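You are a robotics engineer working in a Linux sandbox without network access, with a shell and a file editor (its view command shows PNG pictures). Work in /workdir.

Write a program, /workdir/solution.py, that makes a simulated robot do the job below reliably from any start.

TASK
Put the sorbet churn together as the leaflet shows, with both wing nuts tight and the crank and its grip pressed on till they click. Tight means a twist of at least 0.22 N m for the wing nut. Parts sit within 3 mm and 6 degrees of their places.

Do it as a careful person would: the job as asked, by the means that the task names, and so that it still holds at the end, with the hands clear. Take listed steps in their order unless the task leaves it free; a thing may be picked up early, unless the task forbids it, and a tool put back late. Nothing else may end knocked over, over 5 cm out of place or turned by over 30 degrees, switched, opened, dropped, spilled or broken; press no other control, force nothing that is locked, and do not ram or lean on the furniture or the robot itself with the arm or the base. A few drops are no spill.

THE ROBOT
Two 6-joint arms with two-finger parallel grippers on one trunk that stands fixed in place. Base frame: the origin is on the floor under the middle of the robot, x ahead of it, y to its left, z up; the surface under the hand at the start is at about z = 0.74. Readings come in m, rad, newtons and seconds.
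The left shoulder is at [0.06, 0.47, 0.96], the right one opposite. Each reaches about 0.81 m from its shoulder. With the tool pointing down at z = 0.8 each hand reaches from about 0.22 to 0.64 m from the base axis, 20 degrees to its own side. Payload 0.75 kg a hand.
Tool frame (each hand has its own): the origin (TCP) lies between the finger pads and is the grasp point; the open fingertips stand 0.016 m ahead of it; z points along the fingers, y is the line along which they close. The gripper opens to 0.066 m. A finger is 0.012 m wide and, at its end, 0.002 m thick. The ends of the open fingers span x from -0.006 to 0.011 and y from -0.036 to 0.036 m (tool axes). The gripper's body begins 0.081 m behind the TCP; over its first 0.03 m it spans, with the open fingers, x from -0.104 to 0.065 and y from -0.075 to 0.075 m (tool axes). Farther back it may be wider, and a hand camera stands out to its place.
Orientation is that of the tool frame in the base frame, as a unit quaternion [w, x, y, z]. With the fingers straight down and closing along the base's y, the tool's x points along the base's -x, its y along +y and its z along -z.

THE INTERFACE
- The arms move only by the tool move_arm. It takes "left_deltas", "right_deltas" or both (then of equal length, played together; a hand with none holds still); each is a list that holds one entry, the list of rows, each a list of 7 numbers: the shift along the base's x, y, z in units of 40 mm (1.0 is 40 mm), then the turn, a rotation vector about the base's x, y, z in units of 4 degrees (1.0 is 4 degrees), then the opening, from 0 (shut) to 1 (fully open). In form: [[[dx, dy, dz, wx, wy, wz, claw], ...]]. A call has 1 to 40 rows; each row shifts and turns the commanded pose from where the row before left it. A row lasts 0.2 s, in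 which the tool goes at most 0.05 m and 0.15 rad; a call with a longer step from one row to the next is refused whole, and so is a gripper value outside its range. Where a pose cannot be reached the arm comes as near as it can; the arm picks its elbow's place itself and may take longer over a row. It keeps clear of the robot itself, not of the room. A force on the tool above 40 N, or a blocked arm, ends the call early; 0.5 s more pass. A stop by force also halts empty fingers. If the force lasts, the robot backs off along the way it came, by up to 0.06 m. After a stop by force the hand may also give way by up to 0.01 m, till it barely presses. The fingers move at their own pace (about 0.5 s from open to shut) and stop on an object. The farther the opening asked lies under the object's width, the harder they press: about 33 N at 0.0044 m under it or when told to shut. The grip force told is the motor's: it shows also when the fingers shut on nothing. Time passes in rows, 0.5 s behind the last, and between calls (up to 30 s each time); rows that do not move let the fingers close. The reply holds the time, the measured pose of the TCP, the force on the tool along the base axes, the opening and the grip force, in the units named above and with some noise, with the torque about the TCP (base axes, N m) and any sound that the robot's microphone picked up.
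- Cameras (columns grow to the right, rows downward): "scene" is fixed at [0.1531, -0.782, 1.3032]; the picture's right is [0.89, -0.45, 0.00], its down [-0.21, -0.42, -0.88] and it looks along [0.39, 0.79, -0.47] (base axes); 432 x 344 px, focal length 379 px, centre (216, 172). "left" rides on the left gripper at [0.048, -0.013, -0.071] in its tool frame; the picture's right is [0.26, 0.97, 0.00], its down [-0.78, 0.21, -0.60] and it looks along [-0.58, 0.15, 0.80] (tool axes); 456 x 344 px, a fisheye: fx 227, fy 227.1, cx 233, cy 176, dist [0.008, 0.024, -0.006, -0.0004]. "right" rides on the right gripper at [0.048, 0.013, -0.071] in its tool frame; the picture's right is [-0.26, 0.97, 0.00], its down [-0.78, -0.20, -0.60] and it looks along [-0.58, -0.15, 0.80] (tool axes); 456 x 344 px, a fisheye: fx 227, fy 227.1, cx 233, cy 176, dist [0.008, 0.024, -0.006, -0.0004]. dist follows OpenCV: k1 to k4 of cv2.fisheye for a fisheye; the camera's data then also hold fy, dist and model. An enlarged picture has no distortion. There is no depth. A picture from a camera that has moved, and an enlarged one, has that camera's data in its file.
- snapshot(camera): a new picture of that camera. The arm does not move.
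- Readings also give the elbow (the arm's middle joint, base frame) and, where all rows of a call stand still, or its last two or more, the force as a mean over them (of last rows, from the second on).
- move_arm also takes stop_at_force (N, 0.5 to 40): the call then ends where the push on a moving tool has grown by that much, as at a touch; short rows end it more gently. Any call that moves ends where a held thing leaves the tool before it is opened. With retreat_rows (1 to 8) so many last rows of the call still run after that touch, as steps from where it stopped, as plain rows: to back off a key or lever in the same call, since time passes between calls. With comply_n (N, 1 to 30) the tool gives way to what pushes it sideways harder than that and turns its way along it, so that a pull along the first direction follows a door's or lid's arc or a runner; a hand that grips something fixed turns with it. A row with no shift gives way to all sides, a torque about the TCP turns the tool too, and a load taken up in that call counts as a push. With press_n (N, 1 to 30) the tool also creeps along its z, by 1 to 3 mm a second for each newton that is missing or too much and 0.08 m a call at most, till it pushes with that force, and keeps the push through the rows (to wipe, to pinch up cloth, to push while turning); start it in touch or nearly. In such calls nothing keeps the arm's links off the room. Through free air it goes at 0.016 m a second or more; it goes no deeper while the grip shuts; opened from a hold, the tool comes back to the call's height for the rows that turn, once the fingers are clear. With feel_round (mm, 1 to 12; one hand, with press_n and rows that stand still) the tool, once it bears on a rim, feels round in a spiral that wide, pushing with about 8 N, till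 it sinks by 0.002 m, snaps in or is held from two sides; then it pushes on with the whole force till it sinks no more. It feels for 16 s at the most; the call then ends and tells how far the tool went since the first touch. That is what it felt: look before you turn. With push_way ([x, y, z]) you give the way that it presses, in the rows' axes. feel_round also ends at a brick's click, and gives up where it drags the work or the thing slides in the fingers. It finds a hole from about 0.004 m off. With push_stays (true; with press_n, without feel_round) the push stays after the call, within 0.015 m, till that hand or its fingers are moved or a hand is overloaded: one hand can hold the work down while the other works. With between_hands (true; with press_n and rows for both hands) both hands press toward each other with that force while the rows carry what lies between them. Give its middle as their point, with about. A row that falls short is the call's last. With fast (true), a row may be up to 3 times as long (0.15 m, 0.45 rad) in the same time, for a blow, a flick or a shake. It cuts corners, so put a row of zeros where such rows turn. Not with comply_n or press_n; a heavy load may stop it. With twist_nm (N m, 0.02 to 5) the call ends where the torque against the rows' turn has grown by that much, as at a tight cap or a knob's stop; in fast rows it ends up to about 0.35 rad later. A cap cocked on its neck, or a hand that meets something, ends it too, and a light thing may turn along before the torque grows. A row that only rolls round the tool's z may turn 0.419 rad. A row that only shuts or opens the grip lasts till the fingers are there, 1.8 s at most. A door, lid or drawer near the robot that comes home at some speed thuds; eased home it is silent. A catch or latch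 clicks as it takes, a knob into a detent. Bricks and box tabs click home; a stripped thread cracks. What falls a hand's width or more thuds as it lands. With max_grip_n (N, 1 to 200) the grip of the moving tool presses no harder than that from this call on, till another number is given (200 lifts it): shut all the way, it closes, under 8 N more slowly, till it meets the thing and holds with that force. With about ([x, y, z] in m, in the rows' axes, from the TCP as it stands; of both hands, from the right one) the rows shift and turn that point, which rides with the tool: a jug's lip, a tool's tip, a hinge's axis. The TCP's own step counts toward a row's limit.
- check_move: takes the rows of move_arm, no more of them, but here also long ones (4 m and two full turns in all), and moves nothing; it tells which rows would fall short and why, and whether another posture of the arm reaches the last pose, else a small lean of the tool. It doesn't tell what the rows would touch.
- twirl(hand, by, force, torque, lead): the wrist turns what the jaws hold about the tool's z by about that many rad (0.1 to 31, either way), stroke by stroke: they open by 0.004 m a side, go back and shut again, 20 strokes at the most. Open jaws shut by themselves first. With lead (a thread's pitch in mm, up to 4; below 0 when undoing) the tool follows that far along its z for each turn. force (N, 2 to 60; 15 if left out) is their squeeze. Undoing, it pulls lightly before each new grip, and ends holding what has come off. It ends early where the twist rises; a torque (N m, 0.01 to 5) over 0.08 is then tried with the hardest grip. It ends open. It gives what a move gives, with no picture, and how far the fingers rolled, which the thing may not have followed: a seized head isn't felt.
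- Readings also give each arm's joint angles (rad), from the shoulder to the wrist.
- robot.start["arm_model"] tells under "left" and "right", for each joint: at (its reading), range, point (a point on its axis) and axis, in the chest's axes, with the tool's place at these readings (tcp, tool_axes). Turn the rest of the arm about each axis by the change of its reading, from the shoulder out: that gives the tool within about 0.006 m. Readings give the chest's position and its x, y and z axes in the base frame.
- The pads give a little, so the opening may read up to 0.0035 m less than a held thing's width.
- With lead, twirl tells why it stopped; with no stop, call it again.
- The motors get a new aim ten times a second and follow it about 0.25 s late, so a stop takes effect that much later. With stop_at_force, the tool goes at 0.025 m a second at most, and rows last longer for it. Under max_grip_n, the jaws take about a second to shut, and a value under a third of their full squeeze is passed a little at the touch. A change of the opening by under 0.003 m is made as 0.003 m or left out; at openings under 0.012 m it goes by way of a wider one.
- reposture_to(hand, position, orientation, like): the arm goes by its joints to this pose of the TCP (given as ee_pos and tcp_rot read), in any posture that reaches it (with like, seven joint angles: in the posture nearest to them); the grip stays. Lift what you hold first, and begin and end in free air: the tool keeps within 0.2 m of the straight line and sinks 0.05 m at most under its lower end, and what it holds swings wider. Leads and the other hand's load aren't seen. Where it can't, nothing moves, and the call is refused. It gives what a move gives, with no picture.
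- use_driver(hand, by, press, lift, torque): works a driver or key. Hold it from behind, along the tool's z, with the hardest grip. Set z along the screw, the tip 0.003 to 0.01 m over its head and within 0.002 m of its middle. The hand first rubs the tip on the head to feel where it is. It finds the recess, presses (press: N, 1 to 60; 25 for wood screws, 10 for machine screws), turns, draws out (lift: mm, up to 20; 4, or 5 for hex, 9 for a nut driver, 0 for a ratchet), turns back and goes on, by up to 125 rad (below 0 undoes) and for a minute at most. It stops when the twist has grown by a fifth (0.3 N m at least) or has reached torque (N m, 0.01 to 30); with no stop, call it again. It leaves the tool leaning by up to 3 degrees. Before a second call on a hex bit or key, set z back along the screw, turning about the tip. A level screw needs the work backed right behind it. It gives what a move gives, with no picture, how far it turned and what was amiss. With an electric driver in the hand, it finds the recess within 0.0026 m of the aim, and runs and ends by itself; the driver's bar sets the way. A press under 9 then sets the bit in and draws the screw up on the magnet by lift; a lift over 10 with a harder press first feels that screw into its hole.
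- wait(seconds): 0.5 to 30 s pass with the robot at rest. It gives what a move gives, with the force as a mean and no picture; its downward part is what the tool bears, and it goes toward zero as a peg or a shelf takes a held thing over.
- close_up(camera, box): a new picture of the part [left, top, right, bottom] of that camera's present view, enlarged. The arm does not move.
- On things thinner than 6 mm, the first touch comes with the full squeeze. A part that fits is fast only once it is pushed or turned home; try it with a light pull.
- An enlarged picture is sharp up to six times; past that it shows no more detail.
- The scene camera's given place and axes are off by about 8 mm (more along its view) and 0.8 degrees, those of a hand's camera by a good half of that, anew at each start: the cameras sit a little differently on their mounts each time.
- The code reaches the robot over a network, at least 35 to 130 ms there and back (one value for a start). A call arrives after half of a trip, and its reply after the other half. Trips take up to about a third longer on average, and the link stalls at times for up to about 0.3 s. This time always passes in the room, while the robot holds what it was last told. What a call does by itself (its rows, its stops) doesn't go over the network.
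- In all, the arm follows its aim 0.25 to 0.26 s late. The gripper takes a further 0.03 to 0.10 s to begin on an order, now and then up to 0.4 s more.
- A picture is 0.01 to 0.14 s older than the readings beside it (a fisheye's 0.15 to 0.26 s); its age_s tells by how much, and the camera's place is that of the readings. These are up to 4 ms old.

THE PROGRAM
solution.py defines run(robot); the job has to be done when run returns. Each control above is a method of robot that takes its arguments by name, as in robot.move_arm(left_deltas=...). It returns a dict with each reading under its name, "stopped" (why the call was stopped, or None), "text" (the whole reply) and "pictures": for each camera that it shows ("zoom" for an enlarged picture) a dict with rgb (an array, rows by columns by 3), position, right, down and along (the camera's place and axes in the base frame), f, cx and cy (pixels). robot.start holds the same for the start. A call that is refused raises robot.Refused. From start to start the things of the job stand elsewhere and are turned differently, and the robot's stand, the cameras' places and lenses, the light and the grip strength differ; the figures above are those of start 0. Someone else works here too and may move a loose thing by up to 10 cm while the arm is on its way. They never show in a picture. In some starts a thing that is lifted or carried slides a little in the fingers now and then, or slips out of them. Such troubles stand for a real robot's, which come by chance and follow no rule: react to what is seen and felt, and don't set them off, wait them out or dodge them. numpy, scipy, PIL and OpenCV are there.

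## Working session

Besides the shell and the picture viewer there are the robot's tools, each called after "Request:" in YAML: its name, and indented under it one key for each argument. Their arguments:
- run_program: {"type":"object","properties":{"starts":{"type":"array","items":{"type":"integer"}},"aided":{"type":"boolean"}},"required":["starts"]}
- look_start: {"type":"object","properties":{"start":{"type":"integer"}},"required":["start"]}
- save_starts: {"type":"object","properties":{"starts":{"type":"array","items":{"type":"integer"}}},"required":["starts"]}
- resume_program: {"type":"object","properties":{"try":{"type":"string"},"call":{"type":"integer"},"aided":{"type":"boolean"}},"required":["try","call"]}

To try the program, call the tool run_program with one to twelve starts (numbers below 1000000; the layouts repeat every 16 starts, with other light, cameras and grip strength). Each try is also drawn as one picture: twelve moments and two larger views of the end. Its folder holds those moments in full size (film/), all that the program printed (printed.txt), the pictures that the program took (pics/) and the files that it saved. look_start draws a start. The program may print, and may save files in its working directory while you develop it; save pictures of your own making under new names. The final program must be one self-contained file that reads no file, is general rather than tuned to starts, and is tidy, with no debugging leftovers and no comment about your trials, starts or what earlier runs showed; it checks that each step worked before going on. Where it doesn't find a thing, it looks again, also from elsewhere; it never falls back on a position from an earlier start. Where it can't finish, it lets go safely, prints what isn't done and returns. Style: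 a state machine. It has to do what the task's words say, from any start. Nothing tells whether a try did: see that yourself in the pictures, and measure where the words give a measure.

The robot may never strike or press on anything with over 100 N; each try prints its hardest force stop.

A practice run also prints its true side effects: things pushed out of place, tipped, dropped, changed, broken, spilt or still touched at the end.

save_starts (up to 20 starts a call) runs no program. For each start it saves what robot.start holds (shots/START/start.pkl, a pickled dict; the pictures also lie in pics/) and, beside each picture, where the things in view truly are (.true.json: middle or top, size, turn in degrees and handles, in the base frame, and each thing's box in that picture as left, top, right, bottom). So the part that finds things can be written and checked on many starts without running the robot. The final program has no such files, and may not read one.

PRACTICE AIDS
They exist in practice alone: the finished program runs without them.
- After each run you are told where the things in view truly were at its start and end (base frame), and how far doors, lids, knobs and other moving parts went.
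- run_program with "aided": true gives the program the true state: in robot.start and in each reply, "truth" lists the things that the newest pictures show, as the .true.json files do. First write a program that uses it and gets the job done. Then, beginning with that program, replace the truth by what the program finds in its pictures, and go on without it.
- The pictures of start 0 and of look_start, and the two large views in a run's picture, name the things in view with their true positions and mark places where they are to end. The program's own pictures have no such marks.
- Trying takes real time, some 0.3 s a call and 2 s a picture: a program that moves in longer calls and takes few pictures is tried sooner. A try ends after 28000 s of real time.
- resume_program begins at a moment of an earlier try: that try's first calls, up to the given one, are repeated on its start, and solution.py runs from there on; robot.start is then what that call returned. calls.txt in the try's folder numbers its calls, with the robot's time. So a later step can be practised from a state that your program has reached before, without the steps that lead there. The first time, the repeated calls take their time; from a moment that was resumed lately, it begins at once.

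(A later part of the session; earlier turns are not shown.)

Request:
run_program:
  starts: [64,65,66,67,68,69,70,71,72,73,74,75]
  aided: true

```text
start 64: the program ran to its end; ended at 1796 s after 1354 calls; force stops 5, the hardest at 40 N; side effects: none; picture: runs/046_start64/film.png
truly, at the start (base frame, m): churn tub middle [0.607, 0.059, 0.839], turned -90.0 degrees; churn can middle [0.418, -0.118, 0.804], turned -3.0 degrees; cold pack middle [0.686, -0.181, 0.814], turned 107.0 degrees; cold pack middle [0.411, 0.018, 0.814], turned -108.0 degrees; cold pack middle [0.439, -0.211, 0.814], turned 5.0 degrees; cold pack middle [0.42, 0.164, 0.814], turned -138.0 degrees; dasher middle [0.588, 0.401, 0.747], turned -90.0 degrees; can lid middle [0.563, -0.135, 0.755], turned -84.0 degrees; churn bridge middle [0.532, 0.281, 0.749], turned -178.0 degrees; brass bush middle [0.583, -0.392, 0.751], turned -132.0 degrees; wing nut middle [0.672, -0.356, 0.751], turned -75.0 degrees; wing nut middle [0.38, -0.322, 0.751], turned 75.0 degrees; crank middle [0.584, -0.261, 0.751], turned -126.0 degrees; crank grip middle [0.472, -0.304, 0.754], turned -129.0 degrees; folded blue t-shirt middle [0.531, -0.555, 0.771], turned -89.0 degrees; folded blue t-shirt middle [0.53, -0.563, 0.75], turned -91.0 degrees
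truly, at the end (base frame, m): churn tub middle [0.428, -0.103, 0.839], turned -52.0 degrees; churn can middle [0.429, -0.104, 0.822], turned -53.0 degrees; cold pack middle [0.491, -0.111, 0.832], turned 83.0 degrees; cold pack middle [0.364, -0.097, 0.832], turned -97.0 degrees; cold pack middle [0.421, -0.166, 0.832], turned -7.0 degrees; cold pack middle [0.434, -0.044, 0.832], turned 173.0 degrees; dasher middle [0.428, -0.104, 0.861], turned 126.0 degrees; can lid middle [0.429, -0.103, 0.893], turned -167.0 degrees; churn bridge middle [0.428, -0.104, 0.921], turned 128.0 degrees; brass bush middle [0.428, -0.103, 0.925], turned -83.0 degrees; wing nut middle [0.359, -0.015, 0.935], turned -51.0 degrees; wing nut middle [0.497, -0.192, 0.935], turned 105.0 degrees; crank middle [0.4, -0.124, 0.962], turned -54.0 degrees; crank grip middle [0.369, -0.146, 0.981], turned -102.0 degrees
pick: the lid is not where it was
The churn is put together.

start 65: the program ran to its end; ended at 1963 s after 1417 calls; force stops 1, the hardest at 40 N; side effects: none; picture: runs/046_start65/film.png
truly, at the start (base frame, m): churn tub middle [0.615, 0.096, 0.839], turned -97.0 degrees; churn can middle [0.433, -0.121, 0.804], turned -3.0 degrees; cold pack middle [0.682, -0.253, 0.814], turned 9.0 degrees; cold pack middle [0.44, -0.005, 0.814], turned -134.0 degrees; cold pack middle [0.43, -0.22, 0.814], turned -15.0 degrees; cold pack middle [0.42, 0.134, 0.814], turned -41.0 degrees; dasher middle [0.595, 0.427, 0.747], turned -73.0 degrees; can lid middle [0.599, -0.126, 0.755], turned -145.0 degrees; churn bridge middle [0.511, 0.298, 0.749], turned -177.0 degrees; brass bush middle [0.459, -0.293, 0.751], turned -2.0 degrees; wing nut middle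 [0.693, -0.382, 0.751], turned -94.0 degrees; wing nut middle [0.389, -0.336, 0.751], turned -79.0 degrees; crank middle [0.544, -0.301, 0.758], turned -90.0 degrees; crank grip middle [0.608, -0.38, 0.753], turned -95.0 degrees
truly, at the end (base frame, m): churn tub middle [0.425, -0.094, 0.839], turned -45.0 degrees; churn can middle [0.426, -0.095, 0.822], turned -51.0 degrees; cold pack middle [0.488, -0.093, 0.832], turned 89.0 degrees; cold pack middle [0.364, -0.094, 0.832], turned -90.0 degrees; cold pack middle [0.425, -0.157, 0.832], turned -1.0 degrees; cold pack middle [0.425, -0.031, 0.832], turned 180.0 degrees; dasher middle [0.425, -0.095, 0.861], turned -50.0 degrees; can lid middle [0.425, -0.095, 0.893], turned 110.0 degrees; churn bridge middle [0.425, -0.095, 0.921], turned 135.0 degrees; brass bush middle [0.424, -0.096, 0.925], turned 66.0 degrees; wing nut middle [0.346, -0.015, 0.935], turned 59.0 degrees; wing nut middle [0.504, -0.174, 0.935], turned -71.0 degrees; crank middle [0.398, -0.119, 0.962], turned -48.0 degrees; crank grip middle [0.37, -0.144, 0.98], turned -88.0 degrees
insert: the pack cannot be brought to its place as it is held
insert: the dasher does not sit in the fingers as it should
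insert: the dasher does not sit in the fingers as it should
insert: the dasher does not sit in the fingers as it should
pick: the bridge is not where it was
The churn is put together.

start 66: the program ran to its end; ended at 837 s after 562 calls; force stops 0; side effects: none; picture: runs/046_start66/film.png
truly, at the start (base frame, m): churn tub middle [0.518, 0.066, 0.839], turned -89.0 degrees; churn can middle [0.293, -0.095, 0.804], turned -162.0 degrees; cold pack middle [0.462, -0.13, 0.814], turned 93.0 degrees; cold pack middle [0.297, 0.035, 0.814], turned -94.0 degrees; cold pack middle [0.299, -0.192, 0.814], turned -5.0 degrees; cold pack middle [0.325, 0.171, 0.814], turned 135.0 degrees; dasher middle [0.511, 0.398, 0.747], turned -78.0 degrees; can lid middle [0.563, -0.179, 0.755], turned -173.0 degrees; churn bridge middle [0.482, 0.287, 0.749], turned -177.0 degrees; brass bush middle [0.361, -0.305, 0.751], turned -2.0 degrees; wing nut middle [0.487, -0.384, 0.751], turned -166.0 degrees; wing nut middle [0.551, -0.277, 0.751], turned 4.0 degrees; crank middle [0.477, -0.333, 0.751], turned 179.0 degrees; crank grip middle [0.618, -0.351, 0.754], turned -83.0 degrees
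truly, at the end (base frame, m): churn tub middle [0.369, -0.086, 0.839], turned -38.0 degrees; churn can middle [0.369, -0.085, 0.822], turned 179.0 degrees; cold pack middle [0.62, -0.512, 0.759], turned 29.0 degrees; cold pack middle [0.308, -0.094, 0.832], turned -83.0 degrees; cold pack middle [0.377, -0.148, 0.832], turned 7.0 degrees; cold pack middle [0.362, -0.024, 0.832], turned -173.0 degrees; dasher middle [0.511, 0.398, 0.747], turned -78.0 degrees; can lid middle [0.563, -0.179, 0.755], turned -173.0 degrees; churn bridge middle [0.482, 0.287, 0.749], turned -177.0 degrees; brass bush middle [0.361, -0.305, 0.751], turned -2.0 degrees; wing nut middle [0.487, -0.384, 0.751], turned -166.0 degrees; wing nut middle [0.551, -0.277, 0.751], turned 4.0 degrees; crank middle [0.477, -0.333, 0.751], turned 179.0 degrees; crank grip middle [0.618, -0.351, 0.754], turned -83.0 degrees
pick: the can is not where it was
pick: the pack has slipped out of the fingers
pick: the fingers did not get the pack
pick: the fingers did not get the pack
pick: the fingers did not get the pack
pick: the fingers did not get the pack
pick: the fingers did not get the pack
pick: the fingers did not get the pack
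pick: the fingers did not get the pack
Not fitted: pack, dasher, lid, bridge, bush, nut, nut, crank, grip

start 67: the program ran to its end; ended at 3067 s after 2052 calls; force stops 0; side effects: none; picture: runs/046_start67/film.png
truly, at the start (base frame, m): churn tub middle [0.568, -0.032, 0.839], turned -86.0 degrees; churn can middle [0.388, -0.216, 0.804], turned -6.0 degrees; cold pack middle [0.552, -0.325, 0.814], turned 178.0 degrees; cold pack middle [0.378, -0.097, 0.814], turned 71.0 degrees; cold pack middle [0.386, -0.326, 0.814], turned 16.0 degrees; cold pack middle [0.338, 0.14, 0.814], turned -104.0 degrees; dasher middle [0.564, 0.314, 0.747], turned -117.0 degrees; can lid middle [0.555, -0.235, 0.755], turned -86.0 degrees; churn bridge middle [0.531, 0.186, 0.749], turned -179.0 degrees; brass bush middle [0.68, -0.354, 0.751], turned 119.0 degrees; wing nut middle [0.365, -0.422, 0.751], turned -112.0 degrees; wing nut middle [0.466, -0.48, 0.751], turned 33.0 degrees; crank middle [0.584, -0.411, 0.751], turned -28.0 degrees; crank grip middle [0.704, -0.425, 0.754], turned -11.0 degrees
truly, at the end (base frame, m): churn tub middle [0.378, -0.091, 0.839], turned -43.0 degrees; churn can middle [0.378, -0.091, 0.822], turned -5.0 degrees; cold pack middle [0.316, -0.093, 0.832], turned -88.0 degrees; cold pack middle [0.381, -0.153, 0.832], turned 2.0 degrees; cold pack middle [0.44, -0.089, 0.832], turned 94.0 degrees; cold pack middle [0.368, -0.027, 0.832], turned -172.0 degrees; dasher middle [0.378, -0.091, 0.861], turned -175.0 degrees; can lid middle [0.378, -0.091, 0.893], turned -69.0 degrees; churn bridge middle [0.378, -0.091, 0.921], turned 137.0 degrees; brass bush middle [0.377, -0.092, 0.925], turned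 -117.0 degrees; wing nut middle [0.296, -0.015, 0.935], turned -134.0 degrees; wing nut middle [0.46, -0.168, 0.935], turned -1.0 degrees; crank middle [0.391, -0.042, 0.922], turned 165.0 degrees; crank grip middle [0.704, -0.425, 0.754], turned -11.0 degrees
pick: the pack has slipped out of the fingers
pick: the pack has slipped out of the fingers
check: the crank is not where it was
recover: the crank is not to be found
choose: the crank is not to be found
choose: the crank is not to be found
choose: the crank is not to be found
choose: the crank is not to be found
choose: the crank is not to be found
choose: the crank is not to be found
Not fitted: crank, grip

start 68: the program ran to its end; ended at 1823 s after 1332 calls; force stops 0; side effects: none; picture: runs/046_start68/film.png
truly, at the start (base frame, m): churn tub middle [0.496, 0.068, 0.839], turned -83.0 degrees; churn can middle [0.303, -0.089, 0.804], turned 176.0 degrees; cold pack middle [0.415, -0.243, 0.814], turned 176.0 degrees; cold pack middle [0.325, 0.057, 0.814], turned -86.0 degrees; cold pack middle [0.527, -0.374, 0.814], turned -176.0 degrees; cold pack middle [0.297, 0.215, 0.814], turned 86.0 degrees; dasher middle [0.493, 0.347, 0.747], turned -79.0 degrees; can lid middle [0.493, -0.139, 0.755], turned -90.0 degrees; churn bridge middle [0.516, 0.245, 0.749], turned -179.0 degrees; brass bush middle [0.382, -0.369, 0.751], turned -75.0 degrees; wing nut middle [0.294, -0.171, 0.751], turned 8.0 degrees; wing nut middle [0.313, -0.259, 0.751], turned -74.0 degrees; crank middle [0.513, -0.321, 0.758], turned -88.0 degrees; crank grip middle [0.294, -0.334, 0.754], turned -5.0 degrees
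truly, at the end (base frame, m): churn tub middle [0.391, -0.086, 0.839], turned -39.0 degrees; churn can middle [0.391, -0.086, 0.822], turned 154.0 degrees; cold pack middle [0.384, -0.023, 0.832], turned -174.0 degrees; cold pack middle [0.329, -0.093, 0.832], turned -85.0 degrees; cold pack middle [0.396, -0.149, 0.832], turned 5.0 degrees; cold pack middle [0.452, -0.081, 0.832], turned 97.0 degrees; dasher middle [0.391, -0.086, 0.861], turned 142.0 degrees; can lid middle [0.391, -0.086, 0.893], turned -163.0 degrees; churn bridge middle [0.391, -0.086, 0.921], turned 141.0 degrees; brass bush middle [0.391, -0.087, 0.925], turned -105.0 degrees; wing nut middle [0.477, -0.157, 0.935], turned 21.0 degrees; wing nut middle [0.304, -0.015, 0.935], turned -115.0 degrees; crank middle [0.369, -0.114, 0.962], turned -38.0 degrees; crank grip middle [0.346, -0.144, 0.981], turned -27.0 degrees; folded blue t-shirt middle [0.431, -0.555, 0.771], turned -89.0 degrees
check: the grip is beside its place
The churn is put together.

start 69: the program ran to its end; ended at 1821 s after 1275 calls; force stops 4, the hardest at 40 N; side effects: none; picture: runs/046_start69/film.png
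truly, at the start (base frame, m): churn tub middle [0.613, 0.04, 0.839], turned -70.0 degrees; churn can middle [0.41, -0.144, 0.804], turned 168.0 degrees; cold pack middle [0.57, -0.29, 0.814], turned 180.0 degrees; cold pack middle [0.394, -0.026, 0.814], turned -89.0 degrees; cold pack middle [0.43, -0.27, 0.814], turned 0.0 degrees; cold pack middle [0.442, 0.118, 0.814], turned -92.0 degrees; dasher middle [0.614, 0.376, 0.747], turned -107.0 degrees; can lid middle [0.688, -0.192, 0.755], turned -59.0 degrees; churn bridge middle [0.526, 0.233, 0.749], turned 179.0 degrees; brass bush middle [0.582, -0.436, 0.751], turned -101.0 degrees; wing nut middle [0.771, -0.319, 0.751], turned -172.0 degrees; wing nut middle [0.503, -0.437, 0.751], turned -111.0 degrees; crank middle [0.569, -0.358, 0.758], turned -96.0 degrees; crank grip middle [0.395, -0.379, 0.753], turned 169.0 degrees
truly, at the end (base frame, m): churn tub middle [0.433, -0.094, 0.839], turned -46.0 degrees; churn can middle [0.433, -0.093, 0.822], turned -137.0 degrees; cold pack middle [0.435, -0.031, 0.832], turned 178.0 degrees; cold pack middle [0.37, -0.092, 0.832], turned -91.0 degrees; cold pack middle [0.432, -0.156, 0.832], turned -1.0 degrees; dasher middle [0.433, -0.094, 0.861], turned -46.0 degrees; can lid middle [0.433, -0.094, 0.893], turned -16.0 degrees; churn bridge middle [0.433, -0.095, 0.921], turned 134.0 degrees; brass bush middle [0.433, -0.095, 0.925], turned -21.0 degrees; wing nut middle [0.356, -0.013, 0.935], turned 152.0 degrees; wing nut middle [0.51, -0.175, 0.935], turned -55.0 degrees; crank middle [0.408, -0.119, 0.962], turned -47.0 degrees; crank grip middle [0.38, -0.146, 0.981], turned 100.0 degrees
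pick: the bridge is not where it was
The churn is put together.

start 70: the program ran to its end; ended at 1480 s after 1132 calls; force stops 6, the hardest at 40 N; side effects: none; picture: runs/046_start70/film.png
truly, at the start (base frame, m): churn tub middle [0.498, 0.036, 0.839], turned -103.0 degrees; churn can middle [0.34, -0.17, 0.804], turned 0.0 degrees; cold pack middle [0.47, -0.29, 0.814], turned 180.0 degrees; cold pack middle [0.302, -0.069, 0.814], turned -154.0 degrees; cold pack middle [0.327, -0.262, 0.814], turned -9.0 degrees; cold pack middle [0.295, 0.113, 0.814], turned 102.0 degrees; dasher middle [0.523, 0.374, 0.747], turned -98.0 degrees; can lid middle [0.479, -0.187, 0.755], turned -28.0 degrees; churn bridge middle [0.481, 0.241, 0.749], turned 180.0 degrees; brass bush middle [0.301, -0.321, 0.751], turned -84.0 degrees; wing nut middle [0.349, -0.441, 0.751], turned -51.0 degrees; wing nut middle [0.364, -0.361, 0.751], turned -131.0 degrees; crank middle [0.464, -0.374, 0.758], turned -79.0 degrees; crank grip middle [0.548, -0.374, 0.753], turned 156.0 degrees; sorbet churn leaflet middle [0.76, -0.225, 0.873], turned -93.0 degrees
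truly, at the end (base frame, m): churn tub middle [0.375, -0.097, 0.839], turned -42.0 degrees; churn can middle [0.375, -0.096, 0.822], turned -26.0 degrees; cold pack middle [0.313, -0.098, 0.832], turned -87.0 degrees; cold pack middle [0.372, -0.033, 0.832], turned -176.0 degrees; cold pack middle [0.378, -0.158, 0.832], turned 3.0 degrees; cold pack middle [0.437, -0.093, 0.832], turned 94.0 degrees; dasher middle [0.375, -0.096, 0.861], turned 138.0 degrees; can lid middle [0.375, -0.096, 0.893], turned 9.0 degrees; churn bridge middle [0.375, -0.096, 0.921], turned 138.0 degrees; brass bush middle [0.375, -0.096, 0.925], turned -34.0 degrees; wing nut middle [0.292, -0.022, 0.935], turned 51.0 degrees; wing nut middle [0.458, -0.172, 0.935], turned -174.0 degrees; crank middle [0.351, -0.123, 0.962], turned -42.0 degrees; crank grip middle [0.326, -0.151, 0.981], turned -61.0 degrees; folded blue t-shirt middle [0.431, -0.605, 0.771], turned -89.0 degrees
The churn is put together.

start 71: the program ran to its end; ended at 1659 s after 1201 calls; force stops 2, the hardest at 40 N; side effects: none; picture: runs/046_start71/film.png
truly, at the start (base frame, m): churn tub middle [0.508, -0.069, 0.839], turned -6.0 degrees; churn can middle [0.317, -0.273, 0.804], turned -10.0 degrees; cold pack middle [0.597, -0.285, 0.814], turned 51.0 degrees; cold pack middle [0.301, -0.111, 0.814], turned -162.0 degrees; cold pack middle [0.324, -0.369, 0.814], turned -1.0 degrees; cold pack middle [0.323, 0.038, 0.814], turned -85.0 degrees; dasher middle [0.471, 0.275, 0.747], turned -80.0 degrees; can lid middle [0.464, -0.302, 0.755], turned -106.0 degrees; churn bridge middle [0.489, 0.139, 0.749], turned 175.0 degrees; brass bush middle [0.594, -0.509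, 0.751], turned 5.0 degrees; wing nut middle [0.378, -0.538, 0.751], turned -123.0 degrees; wing nut middle [0.297, -0.542, 0.751], turned 128.0 degrees; crank middle [0.464, -0.436, 0.751], turned -121.0 degrees; crank grip middle [0.282, -0.44, 0.753], turned 164.0 degrees
truly, at the end (base frame, m): churn tub middle [0.362, -0.08, 0.839], turned -42.0 degrees; churn can middle [0.363, -0.08, 0.822], turned 22.0 degrees; cold pack middle [0.423, -0.077, 0.832], turned 94.0 degrees; cold pack middle [0.359, -0.017, 0.832], turned -177.0 degrees; cold pack middle [0.365, -0.141, 0.832], turned 4.0 degrees; cold pack middle [0.3, -0.084, 0.832], turned -87.0 degrees; dasher middle [0.363, -0.081, 0.861], turned -41.0 degrees; can lid middle [0.363, -0.081, 0.893], turned -72.0 degrees; churn bridge middle [0.363, -0.081, 0.921], turned 139.0 degrees; brass bush middle [0.363, -0.082, 0.925], turned 29.0 degrees; wing nut middle [0.446, -0.155, 0.935], turned -156.0 degrees; wing nut middle [0.279, -0.006, 0.935], turned -113.0 degrees; crank middle [0.34, -0.108, 0.962], turned -41.0 degrees; crank grip middle [0.315, -0.137, 0.981], turned -126.0 degrees; folded blue t-shirt middle [0.431, -0.705, 0.771], turned -89.0 degrees
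The churn is put together.

start 72: the program ran to its end; ended at 1540 s after 1165 calls; force stops 0; side effects: none; picture: runs/046_start72/film.png
truly, at the start (base frame, m): churn tub middle [0.485, 0.005, 0.839], turned -98.0 degrees; churn can middle [0.269, -0.181, 0.804], turned -36.0 degrees; cold pack middle [0.444, -0.292, 0.814], turned 78.0 degrees; cold pack middle [0.289, -0.047, 0.814], turned -87.0 degrees; cold pack middle [0.335, -0.353, 0.814], turned -7.0 degrees; cold pack middle [0.29, 0.064, 0.814], turned 15.0 degrees; dasher middle [0.52, 0.282, 0.747], turned -83.0 degrees; can lid middle [0.567, -0.244, 0.755], turned 129.0 degrees; churn bridge middle [0.395, 0.185, 0.749], turned -178.0 degrees; brass bush middle [0.346, -0.497, 0.751], turned -11.0 degrees; wing nut middle [0.581, -0.461, 0.751], turned -29.0 degrees; wing nut middle [0.506, -0.487, 0.751], turned 132.0 degrees; crank middle [0.497, -0.39, 0.758], turned -75.0 degrees; crank grip middle [0.378, -0.433, 0.753], turned -133.0 degrees
truly, at the end (base frame, m): churn tub middle [0.37, -0.095, 0.839], turned -42.0 degrees; churn can middle [0.37, -0.094, 0.822], turned -45.0 degrees; cold pack middle [0.433, -0.09, 0.832], turned 94.0 degrees; cold pack middle [0.308, -0.099, 0.832], turned -86.0 degrees; cold pack middle [0.366, -0.031, 0.832], turned -177.0 degrees; cold pack middle [0.374, -0.156, 0.832], turned 3.0 degrees; dasher middle [0.371, -0.095, 0.861], turned 134.0 degrees; can lid middle [0.371, -0.095, 0.893], turned 152.0 degrees; churn bridge middle [0.37, -0.096, 0.921], turned 139.0 degrees; brass bush middle [0.371, -0.096, 0.925], turned 66.0 degrees; wing nut middle [0.454, -0.17, 0.935], turned -31.0 degrees; wing nut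 middle [0.286, -0.021, 0.935], turned -147.0 degrees; crank middle [0.347, -0.121, 0.962], turned -44.0 degrees; crank grip middle [0.321, -0.149, 0.981], turned 178.0 degrees; folded blue t-shirt middle [0.431, -0.655, 0.771], turned -89.0 degrees
The churn is put together.

start 73: the program ran to its end; ended at 1654 s after 1271 calls; force stops 0; side effects: none; picture: runs/046_start73/film.png
truly, at the start (base frame, m): churn tub middle [0.5, 0.11, 0.839], turned -81.0 degrees; churn can middle [0.331, -0.111, 0.804], turned -128.0 degrees; cold pack middle [0.471, -0.233, 0.814], turned -173.0 degrees; cold pack middle [0.313, 0.01, 0.814], turned -31.0 degrees; cold pack middle [0.327, -0.257, 0.814], turned 12.0 degrees; cold pack middle [0.318, 0.134, 0.814], turned -9.0 degrees; dasher middle [0.467, 0.372, 0.747], turned -82.0 degrees; can lid middle [0.489, -0.123, 0.755], turned -85.0 degrees; churn bridge middle [0.284, 0.305, 0.749], turned 83.0 degrees; brass bush middle [0.535, -0.303, 0.751], turned -83.0 degrees; wing nut middle [0.594, -0.394, 0.751], turned 52.0 degrees; wing nut middle [0.603, -0.332, 0.751], turned -84.0 degrees; crank middle [0.438, -0.338, 0.751], turned -80.0 degrees; crank grip middle [0.347, -0.352, 0.754], turned -172.0 degrees
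truly, at the end (base frame, m): churn tub middle [0.367, -0.064, 0.839], turned -49.0 degrees; churn can middle [0.367, -0.064, 0.822], turned -132.0 degrees; cold pack middle [0.305, -0.06, 0.832], turned -94.0 degrees; cold pack middle [0.361, -0.126, 0.832], turned -4.0 degrees; cold pack middle [0.428, -0.067, 0.832], turned 88.0 degrees; cold pack middle [0.371, -0.001, 0.832], turned 177.0 degrees; dasher middle [0.367, -0.064, 0.861], turned 129.0 degrees; can lid middle [0.366, -0.064, 0.893], turned -89.0 degrees; churn bridge middle [0.366, -0.064, 0.921], turned -49.0 degrees; brass bush middle [0.366, -0.064, 0.925], turned -24.0 degrees; wing nut middle [0.441, -0.148, 0.935], turned 17.0 degrees; wing nut middle [0.294, 0.02, 0.935], turned -29.0 degrees; crank middle [0.339, -0.087, 0.962], turned -50.0 degrees; crank grip middle [0.31, -0.111, 0.981], turned -109.0 degrees
pick: the can is not where it was
The churn is put together.

start 74: the program ran to its end; ended at 1799 s after 1303 calls; force stops 0; side effects: none; picture: runs/046_start74/film.png
truly, at the start (base frame, m): churn tub middle [0.576, -0.04, 0.839], turned -173.0 degrees; churn can middle [0.39, -0.22, 0.804], turned 0.0 degrees; cold pack middle [0.507, -0.236, 0.814], turned -83.0 degrees; cold pack middle [0.346, 0.001, 0.814], turned 43.0 degrees; cold pack middle [0.378, -0.314, 0.814], turned -3.0 degrees; cold pack middle [0.314, -0.205, 0.814], turned 90.0 degrees; dasher middle [0.511, 0.242, 0.747], turned -87.0 degrees; can lid middle [0.638, -0.26, 0.755], turned 144.0 degrees; churn bridge middle [0.46, 0.125, 0.749], turned -178.0 degrees; brass bush middle [0.472, -0.475, 0.751], turned -59.0 degrees; wing nut middle [0.687, -0.405, 0.751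], turned -58.0 degrees; wing nut middle [0.359, -0.394, 0.751], turned -105.0 degrees; crank middle [0.557, -0.426, 0.758], turned -90.0 degrees; crank grip middle [0.433, -0.381, 0.754], turned 168.0 degrees
truly, at the end (base frame, m): churn tub middle [0.374, -0.095, 0.839], turned 138.0 degrees; churn can middle [0.375, -0.095, 0.822], turned 2.0 degrees; cold pack middle [0.313, -0.097, 0.832], turned -87.0 degrees; cold pack middle [0.372, -0.032, 0.832], turned -177.0 degrees; cold pack middle [0.378, -0.157, 0.832], turned 2.0 degrees; cold pack middle [0.437, -0.091, 0.832], turned 95.0 degrees; dasher middle [0.375, -0.095, 0.861], turned 137.0 degrees; can lid middle [0.375, -0.095, 0.893], turned 179.0 degrees; churn bridge middle [0.375, -0.095, 0.921], turned 138.0 degrees; brass bush middle [0.375, -0.095, 0.925], turned 20.0 degrees; wing nut middle [0.292, -0.019, 0.935], turned -151.0 degrees; wing nut middle [0.457, -0.171, 0.935], turned -180.0 degrees; crank middle [0.35, -0.121, 0.962], turned -44.0 degrees; crank grip middle [0.324, -0.148, 0.981], turned -101.0 degrees
insert: the pack has slipped out of the fingers
The churn is put together.

start 75: the program ran to its end; ended at 1475 s after 1114 calls; force stops 0; side effects: none; picture: runs/046_start75/film.png
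truly, at the start (base frame, m): churn tub middle [0.551, -0.045, 0.839], turned -98.0 degrees; churn can middle [0.345, -0.278, 0.804], turned 94.0 degrees; cold pack middle [0.464, -0.306, 0.814], turned -179.0 degrees; cold pack middle [0.377, -0.157, 0.814], turned 88.0 degrees; cold pack middle [0.387, -0.375, 0.814], turned -3.0 degrees; cold pack middle [0.349, -0.025, 0.814], turned 80.0 degrees; dasher middle [0.564, 0.274, 0.747], turned -70.0 degrees; can lid middle [0.633, -0.339, 0.755], turned 79.0 degrees; churn bridge middle [0.439, 0.147, 0.749], turned 177.0 degrees; brass bush middle [0.651, -0.432, 0.751], turned 159.0 degrees; wing nut middle [0.626, -0.527, 0.751], turned -86.0 degrees; wing nut middle [0.47, -0.546, 0.751], turned 72.0 degrees; crank middle [0.479, -0.473, 0.758], turned -83.0 degrees; crank grip middle [0.385, -0.446, 0.753], turned -167.0 degrees
truly, at the end (base frame, m): churn tub middle [0.372, -0.09, 0.839], turned -40.0 degrees; churn can middle [0.372, -0.089, 0.822], turned 98.0 degrees; cold pack middle [0.31, -0.095, 0.832], turned -86.0 degrees; cold pack middle [0.435, -0.085, 0.832], turned 95.0 degrees; cold pack middle [0.378, -0.152, 0.832], turned 5.0 degrees; cold pack middle [0.368, -0.027, 0.832], turned -176.0 degrees; dasher middle [0.371, -0.09, 0.861], turned 141.0 degrees; can lid middle [0.371, -0.09, 0.893], turned 114.0 degrees; churn bridge middle [0.371, -0.09, 0.921], turned 140.0 degrees; brass bush middle [0.37, -0.091, 0.925], turned -115.0 degrees; wing nut middle [0.457, -0.163, 0.935], turned 5.0 degrees; wing nut middle [0.287, -0.017, 0.935], turned 41.0 degrees; crank middle [0.347, -0.117, 0.962], turned -42.0 degrees; crank grip middle [0.322, -0.145, 0.98], turned -133.0 degrees
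pick: the can is not where it was
The churn is put together.
```

```bash
cd /workdir; grep -n "TROUBLE\|^== " runs/046_start66/log.txt | tail -42 | cut -c1-170; grep -n "TROUBLE\|^== \|CHECK\|CLOSE" runs/046_start67/log.txt | cut -c1-200 | sed -n 8,200p | grep -v "== choose\|== let_go\|== check\|== insert"
```

```text
728:== let_go #396 cpu105
733:== check #399 cpu105
745:== choose #406 cpu107
746:== choose #406 cpu107
747:== pick pack right cost0.7 lean20/20 [ 572.2 -440.1]->[434.6 -77.4] #406 cpu107
760:  TROUBLE pick the pack has slipped out of the fingers
761:== recover #415 cpu108
774:  TROUBLE recover the pack is not where it was
775:== choose #427 cpu112
776:== pick pack left cost1.7 lean30/30 [327.5 174.9]->[358.9 -18.2] #427 cpu115
793:== insert #439 cpu116
840:== let_go #470 cpu120
845:== check #473 cpu120
858:== choose #482 cpu122
859:== choose #482 cpu122
860:== pick pack right cost3.9 lean41/50 [ 638.4 -548.4]->[434.6 -77.4] #482 cpu124
876:  TROUBLE pick the fingers did not get the pack
877:== recover #492 cpu125
881:== choose #494 cpu125
882:== pick pack right cost6.0 lean42/50 [ 638.8 -549. ]->[434.6 -77.4] #494 cpu127
894:  TROUBLE pick the fingers did not get the pack
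895:== recover #502 cpu128
899:== choose #504 cpu128
900:== pick pack right cost7.9 lean41/50 [ 639.6 -548.2]->[434.6 -77.4] #504 cpu143
914:  TROUBLE pick the fingers did not get the pack
915:== recover #513 cpu143
919:== choose #515 cpu143
920:== pick pack right cost10.0 lean42/50 [ 639.3 -548.6]->[434.6 -77.4] #515 cpu157
938:  TROUBLE pick the fingers did not get the pack
939:== recover #526 cpu157
943:== choose #528 cpu157
944:== pick pack right cost12.0 lean42/50 [ 639.6 -548.6]->[434.6 -77.4] #528 cpu171
956:  TROUBLE pick the fingers did not get the pack
957:== recover #536 cpu171
961:== choose #538 cpu171
962:== pick pack right cost14.0 lean43/50 [ 639.3 -548.8]->[434.6 -77.4] #538 cpu188
976:  TROUBLE pick the fingers did not get the pack
977:== recover #547 cpu188
981:== choose #549 cpu189
982:== pick pack right cost15.9 lean41/50 [ 639.6 -548.5]->[434.6 -77.4] #549 cpu204
996:  TROUBLE pick the fingers did not get the pack
997:== finish #558 cpu205
316:== pick pack right cost2.8 lean0/0 [380.9 -98.8]->[ 340.4 -250.1] #137 cpu62
331:== set_down #148 cpu63
345:== draw_tub #158 cpu63
431:== pick can right cost0.0 lean0/0 [ 441.1 -414.2]->[374.3 -91.3] #201 cpu67
509:  CHECK can miss[ 0.2  0.8 -0.5  0.3  0.   0.1] mid[374.5 -90.8 821.8] tub[374.3 -91.3] y137.1 truth[('can', [0.378, -0.091, 0.822], -5.0, 0)][('tub', [0.378, -0.091, 0.839], -43.0, 0)]
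512:== pick pack right cost0.0 lean0/0 [ 340.6 -249.3]->[ 376.8 -159.3] #252 cpu71
574:  CLOSE miss[ 0.6  0.4 -0.3  0.   0.   0.3]
580:  CHECK pack miss[ 0.8  0.3 -0.3 -0.  -0.   0.6] mid[ 377.3 -154.2  832.2] tub[374.3 -91.3] y137.1 truth[('pack', [0.381, -0.153, 0.832], 2.0, 0)][('tub', [0.378, -0.091, 0.839], -43.0, 0)]
583:== pick pack right cost0.0 lean0/0 [ 549.9 -318.3]->[306.3 -93.9] #296 cpu76
596:  TROUBLE pick the pack has slipped out of the fingers
597:== recover #305 cpu76
610:  TROUBLE recover the pack is not where it was
612:== pick pack right cost0.0 lean0/0 [ 545.8 -316.7]->[306.3 -93.9] #317 cpu80
631:  TROUBLE pick the pack has slipped out of the fingers
632:== recover #329 cpu81
644:  TROUBLE recover the pack is not where it was
646:== pick pack right cost0.0 lean0/0 [ 545.6 -320. ]->[306.3 -93.9] #340 cpu85
742:  CLOSE miss[ 1.7 -0.8 -0.  -0.  -0.   0.4]
748:  CHECK pack miss[ 1.7 -0.7 -0.  -0.   0.   0. ] mid[312.8 -94.4 832.4] tub[374.3 -91.3] y137.1 truth[('pack', [0.317, -0.093, 0.832], -89.0, 0)][('tub', [0.378, -0.091, 0.839], -43.0, 0)]
750:== adjust #398 cpu96
782:  CLOSE miss[ 1.  -0.2  0.4  0.   0.   0.5]
789:  CHECK pack miss[ 0.9  0.2  0.1 -0.   0.  -0.4] mid[311.9 -93.5 832.6] tub[374.3 -91.3] y137.1 truth[('pack', [0.317, -0.093, 0.832], -89.0, 0)][('tub', [0.378, -0.091, 0.839], -43.0, 0)]
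792:== pick pack right cost0.7 lean20/20 [ 385.9 -332.5]->[442.2 -88.8] #424 cpu98
854:  CLOSE miss[ 0.4 -0.5 -0.9  0.   0.   1.1]
860:  CHECK pack miss[-0.2  0.  -0.5  0.   0.   0.3] mid[437.3 -89.  832. ] tub[374.3 -91.3] y137.1 truth[('pack', [0.44, -0.09, 0.832], 94.0, 0)][('tub', [0.378, -0.091, 0.839], -43.0, 0)]
863:== pick pack left cost1.7 lean30/30 [327.7 141.7]->[371.7 -23.4] #468 cpu104
935:  CLOSE miss[-0.7 -0.7  0.   0.  -0.   0.1]
942:  CHECK pack miss[-0.9 -0.4  0.2 -0.   0.   0.5] mid[371.1 -28.5 832.6] tub[374.3 -91.3] y137.1 truth[('pack', [0.376, -0.029, 0.832], -178.0, 0)][('tub', [0.378, -0.091, 0.839], -43.0, 0)]
945:== pick dasher left cost2.2 lean1/90 [645.6 271.6]->[374.5 -90.5] #521 cpu111
1173:  CHECK dasher miss[-0.3  0.7  0.4  0.5  0.3 -0.3] mid[374.7 -90.7 861. ] tub[374.3 -91.3] y137.1 truth[('dasher', [0.379, -0.091, 0.861], -148.0, 0)][('tub', [0.378, -0.091, 0.839], -43.0, 0)]
1176:== pick lid right cost0.0 lean0/0 [ 551.  -234.4]->[374.5 -90.5] #586 cpu135
1243:  CHECK lid miss[0.  0.2 0.4 0.3 0.2 0. ] mid[374.5 -90.4 893.3] tub[374.3 -91.3] y137.1 truth[('lid', [0.378, -0.09, 0.893], -69.0, 0)][('tub', [0.378, -0.091, 0.839], -43.0, 0)]
1246:== pick bridge left cost2.0 lean30/30 [526.6 185.9]->[374.3 -91.3] #623 cpu143
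1340:  CHECK bridge miss[ 0.2 -0.7 -0.2  0.1  0.2  0.5] mid[374.5 -92.1 920.9] tub[374.3 -91.3] y137.1 truth[('bridge', [0.378, -0.091, 0.921], 137.0, 0)][('tub', [0.378, -0.091, 0.839], -43.0, 0)]
1343:== pick bush right cost0.8 lean20/20 [ 676.2 -352.2]->[374.5 -92.1] #679 cpu154
1414:  CHECK bush miss[ 0.4  0.4 -0.   0.2  0.3 -0.4] mid[375.  -91.7 925.2] tub[374.3 -91.3] y137.1 truth[('bush', [0.379, -0.091, 0.925], -118.0, 0)][('tub', [0.378, -0.091, 0.839], -43.0, 0)]
1417:== pick nut right cost0.0 lean0/0 [ 465.1 -479.8]->[ 457.2 -167.6] #722 cpu163
1481:== screw #762 cpu169
1641:== pick nut right cost0.1 lean0/0 [ 363.3 -422.5]->[292.  -16.6] #887 cpu180
1692:== screw #919 cpu186
1855:== pick crank right cost6.5 lean45/45 [ 559.9 -378.7]->[ 306.  -323.6] #1046 cpu200
1870:== set_down #1057 cpu200
1884:== pick crank right cost0.1 lean5/5 [ 305.5 -323.6]->[375.1 -91.3] #1067 cpu201
1949:== click #1098 cpu211
2060:  TROUBLE check the crank is not where it was
2061:== recover #1113 cpu228
2405:  TROUBLE recover the crank is not to be found
2406:== recover #1306 cpu312
2556:  TROUBLE choose the crank is not to be found
2557:== recover #1434 cpu358
2696:  TROUBLE choose the crank is not to be found
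2697:== recover #1559 cpu400
2825:  TROUBLE choose the crank is not to be found
2826:== recover #1677 cpu434
2970:  TROUBLE choose the crank is not to be found
2971:== recover #1803 cpu474
3124:  TROUBLE choose the crank is not to be found
3125:== recover #1933 cpu511
3249:  TROUBLE choose the crank is not to be found
3250:== finish #2051 cpu544
```

View /workdir/runs/046_start66/film.png

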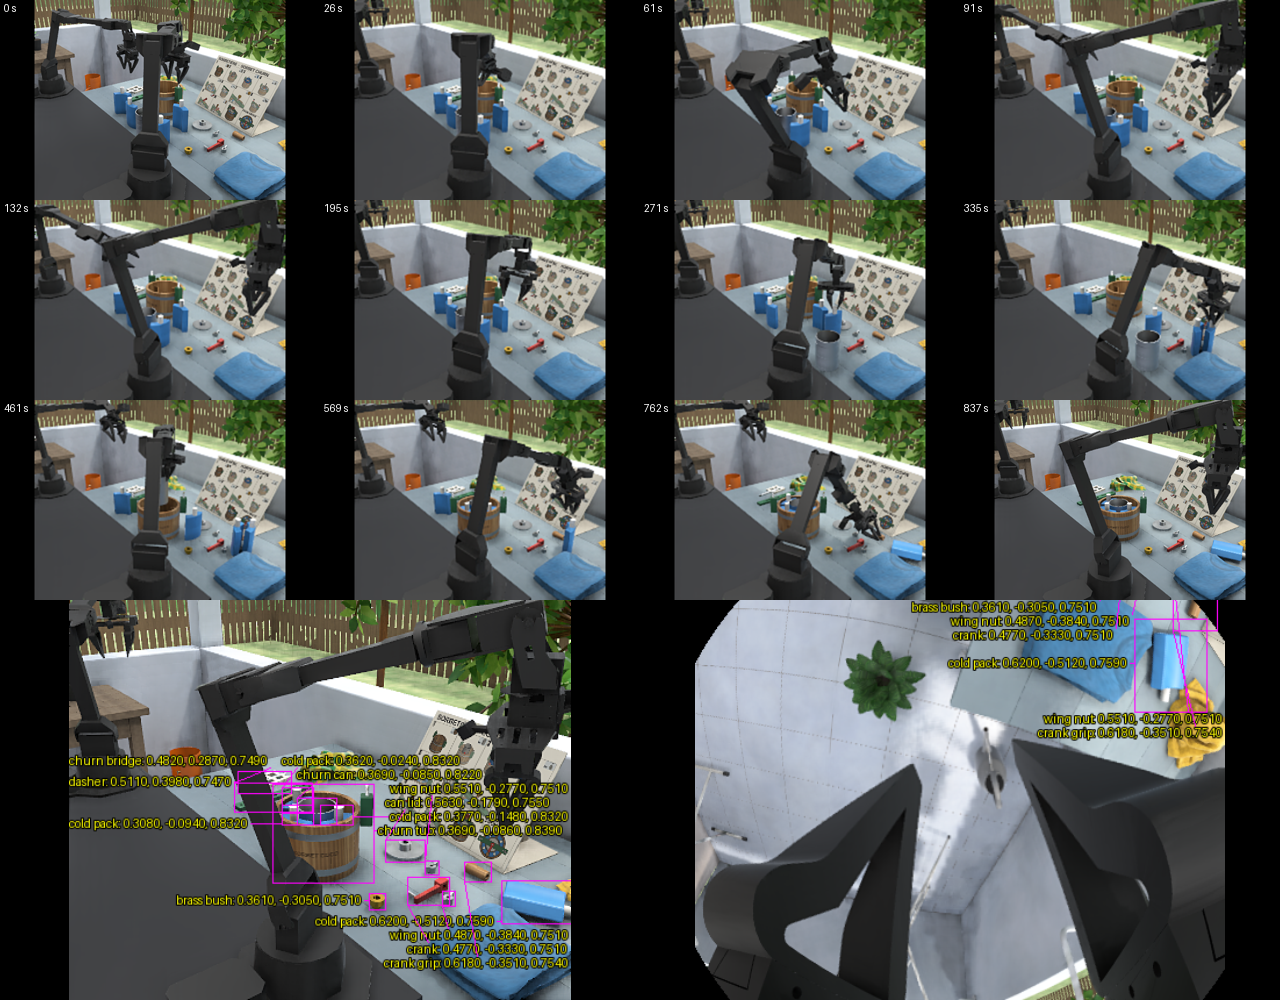

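```bash
cd /workdir; ls; wc -l src/*.py; cat src/i_job.py
```

```text
build.py
dev
mont.py
pics
resume.txt
runs
shots
solution.py
src
src_040
src_042
src_044
src_045
src_046
start0
v
   166 src/a_geometry.py
   284 src/b_shapes.py
   317 src/c_vision.py
   221 src/d_arm.py
   218 src/e_plan.py
   268 src/f_bench.py
   278 src/g_hands.py
   486 src/h_churn.py
   194 src/i_job.py
  2432 total


# --------------------------------------------------------------------------------------------------------- job

ORDER = ('can', 'pack', 'dasher', 'lid', 'bridge', 'bush', 'nut', 'crank', 'grip')
FASTENING = {'nut': 'screw', 'crank': 'click', 'grip': 'click'}
PATIENCE = 8


class Job:
    """The state machine. Each state is a method that returns the name of the next one."""

    def __init__(self, robot):
        self.churn, self.state, self.move = Churn(robot), 'survey', None
        self.trouble, self.mishaps, self.freed, self.turns = None, collections.Counter(), set(), 0

    @property
    def arm(self):
        return self.churn.arms[self.move.hand]

    @property
    def part(self):
        return self.move and self.move.part

    def step(self):
        try:
            self.state = getattr(self, self.state)()
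        except (Trouble, ValueError) as trouble:
            print(f'{self.state}: {trouble}')
            self.trouble = trouble
            self.mishaps[self.part] += 1
            self.state = 'recover' if self.mishaps[self.part] < PATIENCE else 'finish'

    def survey(self):
        self.churn.survey(self.churn.calibrate())
        return 'choose'

    def choose(self):
        """Picks the next step of the leaflet."""
        churn = self.churn
        churn.search()
        if not any(churn.inside(part) for part in churn.standing()) and not churn.tub_is_handy():
            return 'draw_tub'
        churn.reserved, crank = np.zeros((0, 3)), churn.named('crank')[0]
        if crank.fast and abs(churn.askew(crank)) > 3 * DEG and self.turns < 7:
            self.move = Move(0, crank, 'right', None, None, crank.pose, True)
            return 'square'
        for name in ORDER:
            parts = [part for part in churn.named(name) if not part.fitted]
            for part in parts:
                if part.fast or name not in FASTENING and churn.sits(part):
                    part.fitted = True
                    return 'choose'
                if name in FASTENING and churn.is_started(part) and (name == 'nut' or self.mishaps[part] % 3 < 2):
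                    self.move = Move(0, part, 'right', None, None, part.pose, True)
                    return 'screw' if name == 'nut' else 'push_home'
            if parts:
                moves = [churn.plan(part) for part in parts]
                if all(move.cost == np.inf for move in moves):
                    moves += [churn.plan(other, early=True) for other in churn.crowding(parts)]
                return self.begin(moves)
        return 'finish'

    def begin(self, moves):
        self.move = min(moves, key=lambda move: move.cost)
        if self.move.cost == np.inf:
            raise Trouble(f'no hand can move the {self.part.name}')
        return 'adjust' if self.move.is_goal and self.churn.needs_shifting(self.part) else 'pick'

    def draw_tub(self):
        """Draws the tub nearer; first moves what stands in its way, and what it would hem in."""
        churn = self.churn
        plan = churn.plan_draw()
        churn.reserve(*plan[1:])
        parts = churn.in_the_way()
        if parts:
            wide = [part for part in parts if part.name in ('can', 'lid')]
            moves = [churn.plan(part, early=True) for part in wide]
            if all(move.cost == np.inf for move in moves):
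                moves += [churn.plan(part, early=True) for part in parts if part not in wide]
            return self.begin(moves)
        for part in [part for part in churn.hemmed_in() if part not in self.freed]:
            self.freed.add(part)
            way = churn.plan(part, early=True)
            if way.cost < np.inf:
                return self.begin([way])
        churn.draw(*plan)
        return 'choose'

    def pick(self):
        arm = self.churn.use(self.move.hand, self.part.middle)
        self.churn.pick(arm, self.part, self.move.grasp, self.move.width, self.churn.lift(self.part))
        return 'insert' if self.move.is_goal else 'set_down'

    def set_down(self):
        self.churn.set_down(self.churn.use(self.move.hand, self.move.pose[:3, 3]), self.move.pose)
        return 'choose'

    def insert(self):
        self.churn.insert(self.arm, self.churn.choose_seat(self.arm))
        return FASTENING.get(self.part.name, 'let_go')

    def adjust(self):
        self.churn.adjust(self.churn.use(self.move.hand, self.part.middle), self.part, self.move.grasp, self.move.width)
        return 'let_go'

    def screw(self):
        churn, nut = self.churn, self.part
        if self.arm.load:
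            churn.start_nut(self.arm)
        churn.screw(self.arm, nut)
        nut.fast = True
        nut.put(churn.seated(nut))
        self.arm.rise(HOVER)
        self.arm.grip(OPEN)
        churn.find_tub(self.arm)
        return 'choose'

    def click(self):
        churn, part, arm = self.churn, self.part, self.arm
        part.fast = churn.click(arm)
        if not part.fast and churn.height(arm, churn.nearest_seat(part, arm.tool @ arm.load.pose)) < -6 * MM:
            raise Trouble(f'the {part.name} has missed its seat')
        return 'let_go'

    def push_home(self):
        self.part.fast = self.churn.push_home(self.part)
        if not self.part.fast:
            raise Trouble(f'the {self.part.name} does not click')
        return 'check'

    def square(self):
        self.turns += 1
        self.churn.square_crank(self.part)
        return 'check'

    def let_go(self):
        self.churn.release(self.arm)
        self.arm.grip(OPEN)
        return 'check'

    def check(self):
        self.churn.check(self.part)
        if not self.churn.sits(self.part) and not self.churn.needs_shifting(self.part):
            raise Trouble(f'the {self.part.name} is beside its place')
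        return 'choose'

    def recover(self):
        """Frees the hands, and finds out where things are."""
        churn, part = self.churn, self.part
        for arm in churn.arms.values():
            if arm.load and (arm.load.part is churn.tub or arm.load.part.fast):
                self.trouble = Lost(arm.unload())
                arm.relax()
            elif arm.load and not arm.load.fills(arm.gap):
                self.trouble = Lost(arm.unload())
            churn.back_out(arm)
        if not churn.surveyed:
            return 'survey'
        if isinstance(self.trouble, Lost):
            churn.find_again(self.trouble.part)
        elif part in churn.standing() and part.name in FASTENING and churn.inside(part):
            churn.find_again(part)
        if not (part and self.arm.load):
            return 'choose'
        churn.feel(self.arm)
        again = self.move.is_goal and self.mishaps[part] % 3 and not isinstance(self.trouble, Misgrasp)
        return 'insert' if again else 'put_back'

    def put_back(self):
        self.churn.put_back(self.churn.use(self.move.hand))
        self.churn.find_tub(self.arm)
        return 'choose'

    def finish(self):
        """Sets down what a hand still holds, takes the hands clear and tells what is not done."""
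        churn = self.churn
        for arm in sorted(churn.arms.values(), key=lambda arm: not arm.load):
            if arm.load and (arm.load.part is churn.tub or arm.load.part.fast or not arm.load.fills(arm.gap)):
                arm.unload()
            for action in (churn.back_out, churn.put_back, churn.lower, churn.park):
                try:
                    if arm.load or action in (churn.back_out, churn.park):
                        action(arm)
                except (Trouble, ValueError) as trouble:
                    print(f'finish: {trouble}')
        undone = [part.name for name in ORDER for part in churn.named(name) if not part.fitted]
        print('Not fitted: ' + ', '.join(undone) if undone else 'The churn is put together.')


def run(robot):
    job = Job(robot)
    while job.state:
        job.step()
```

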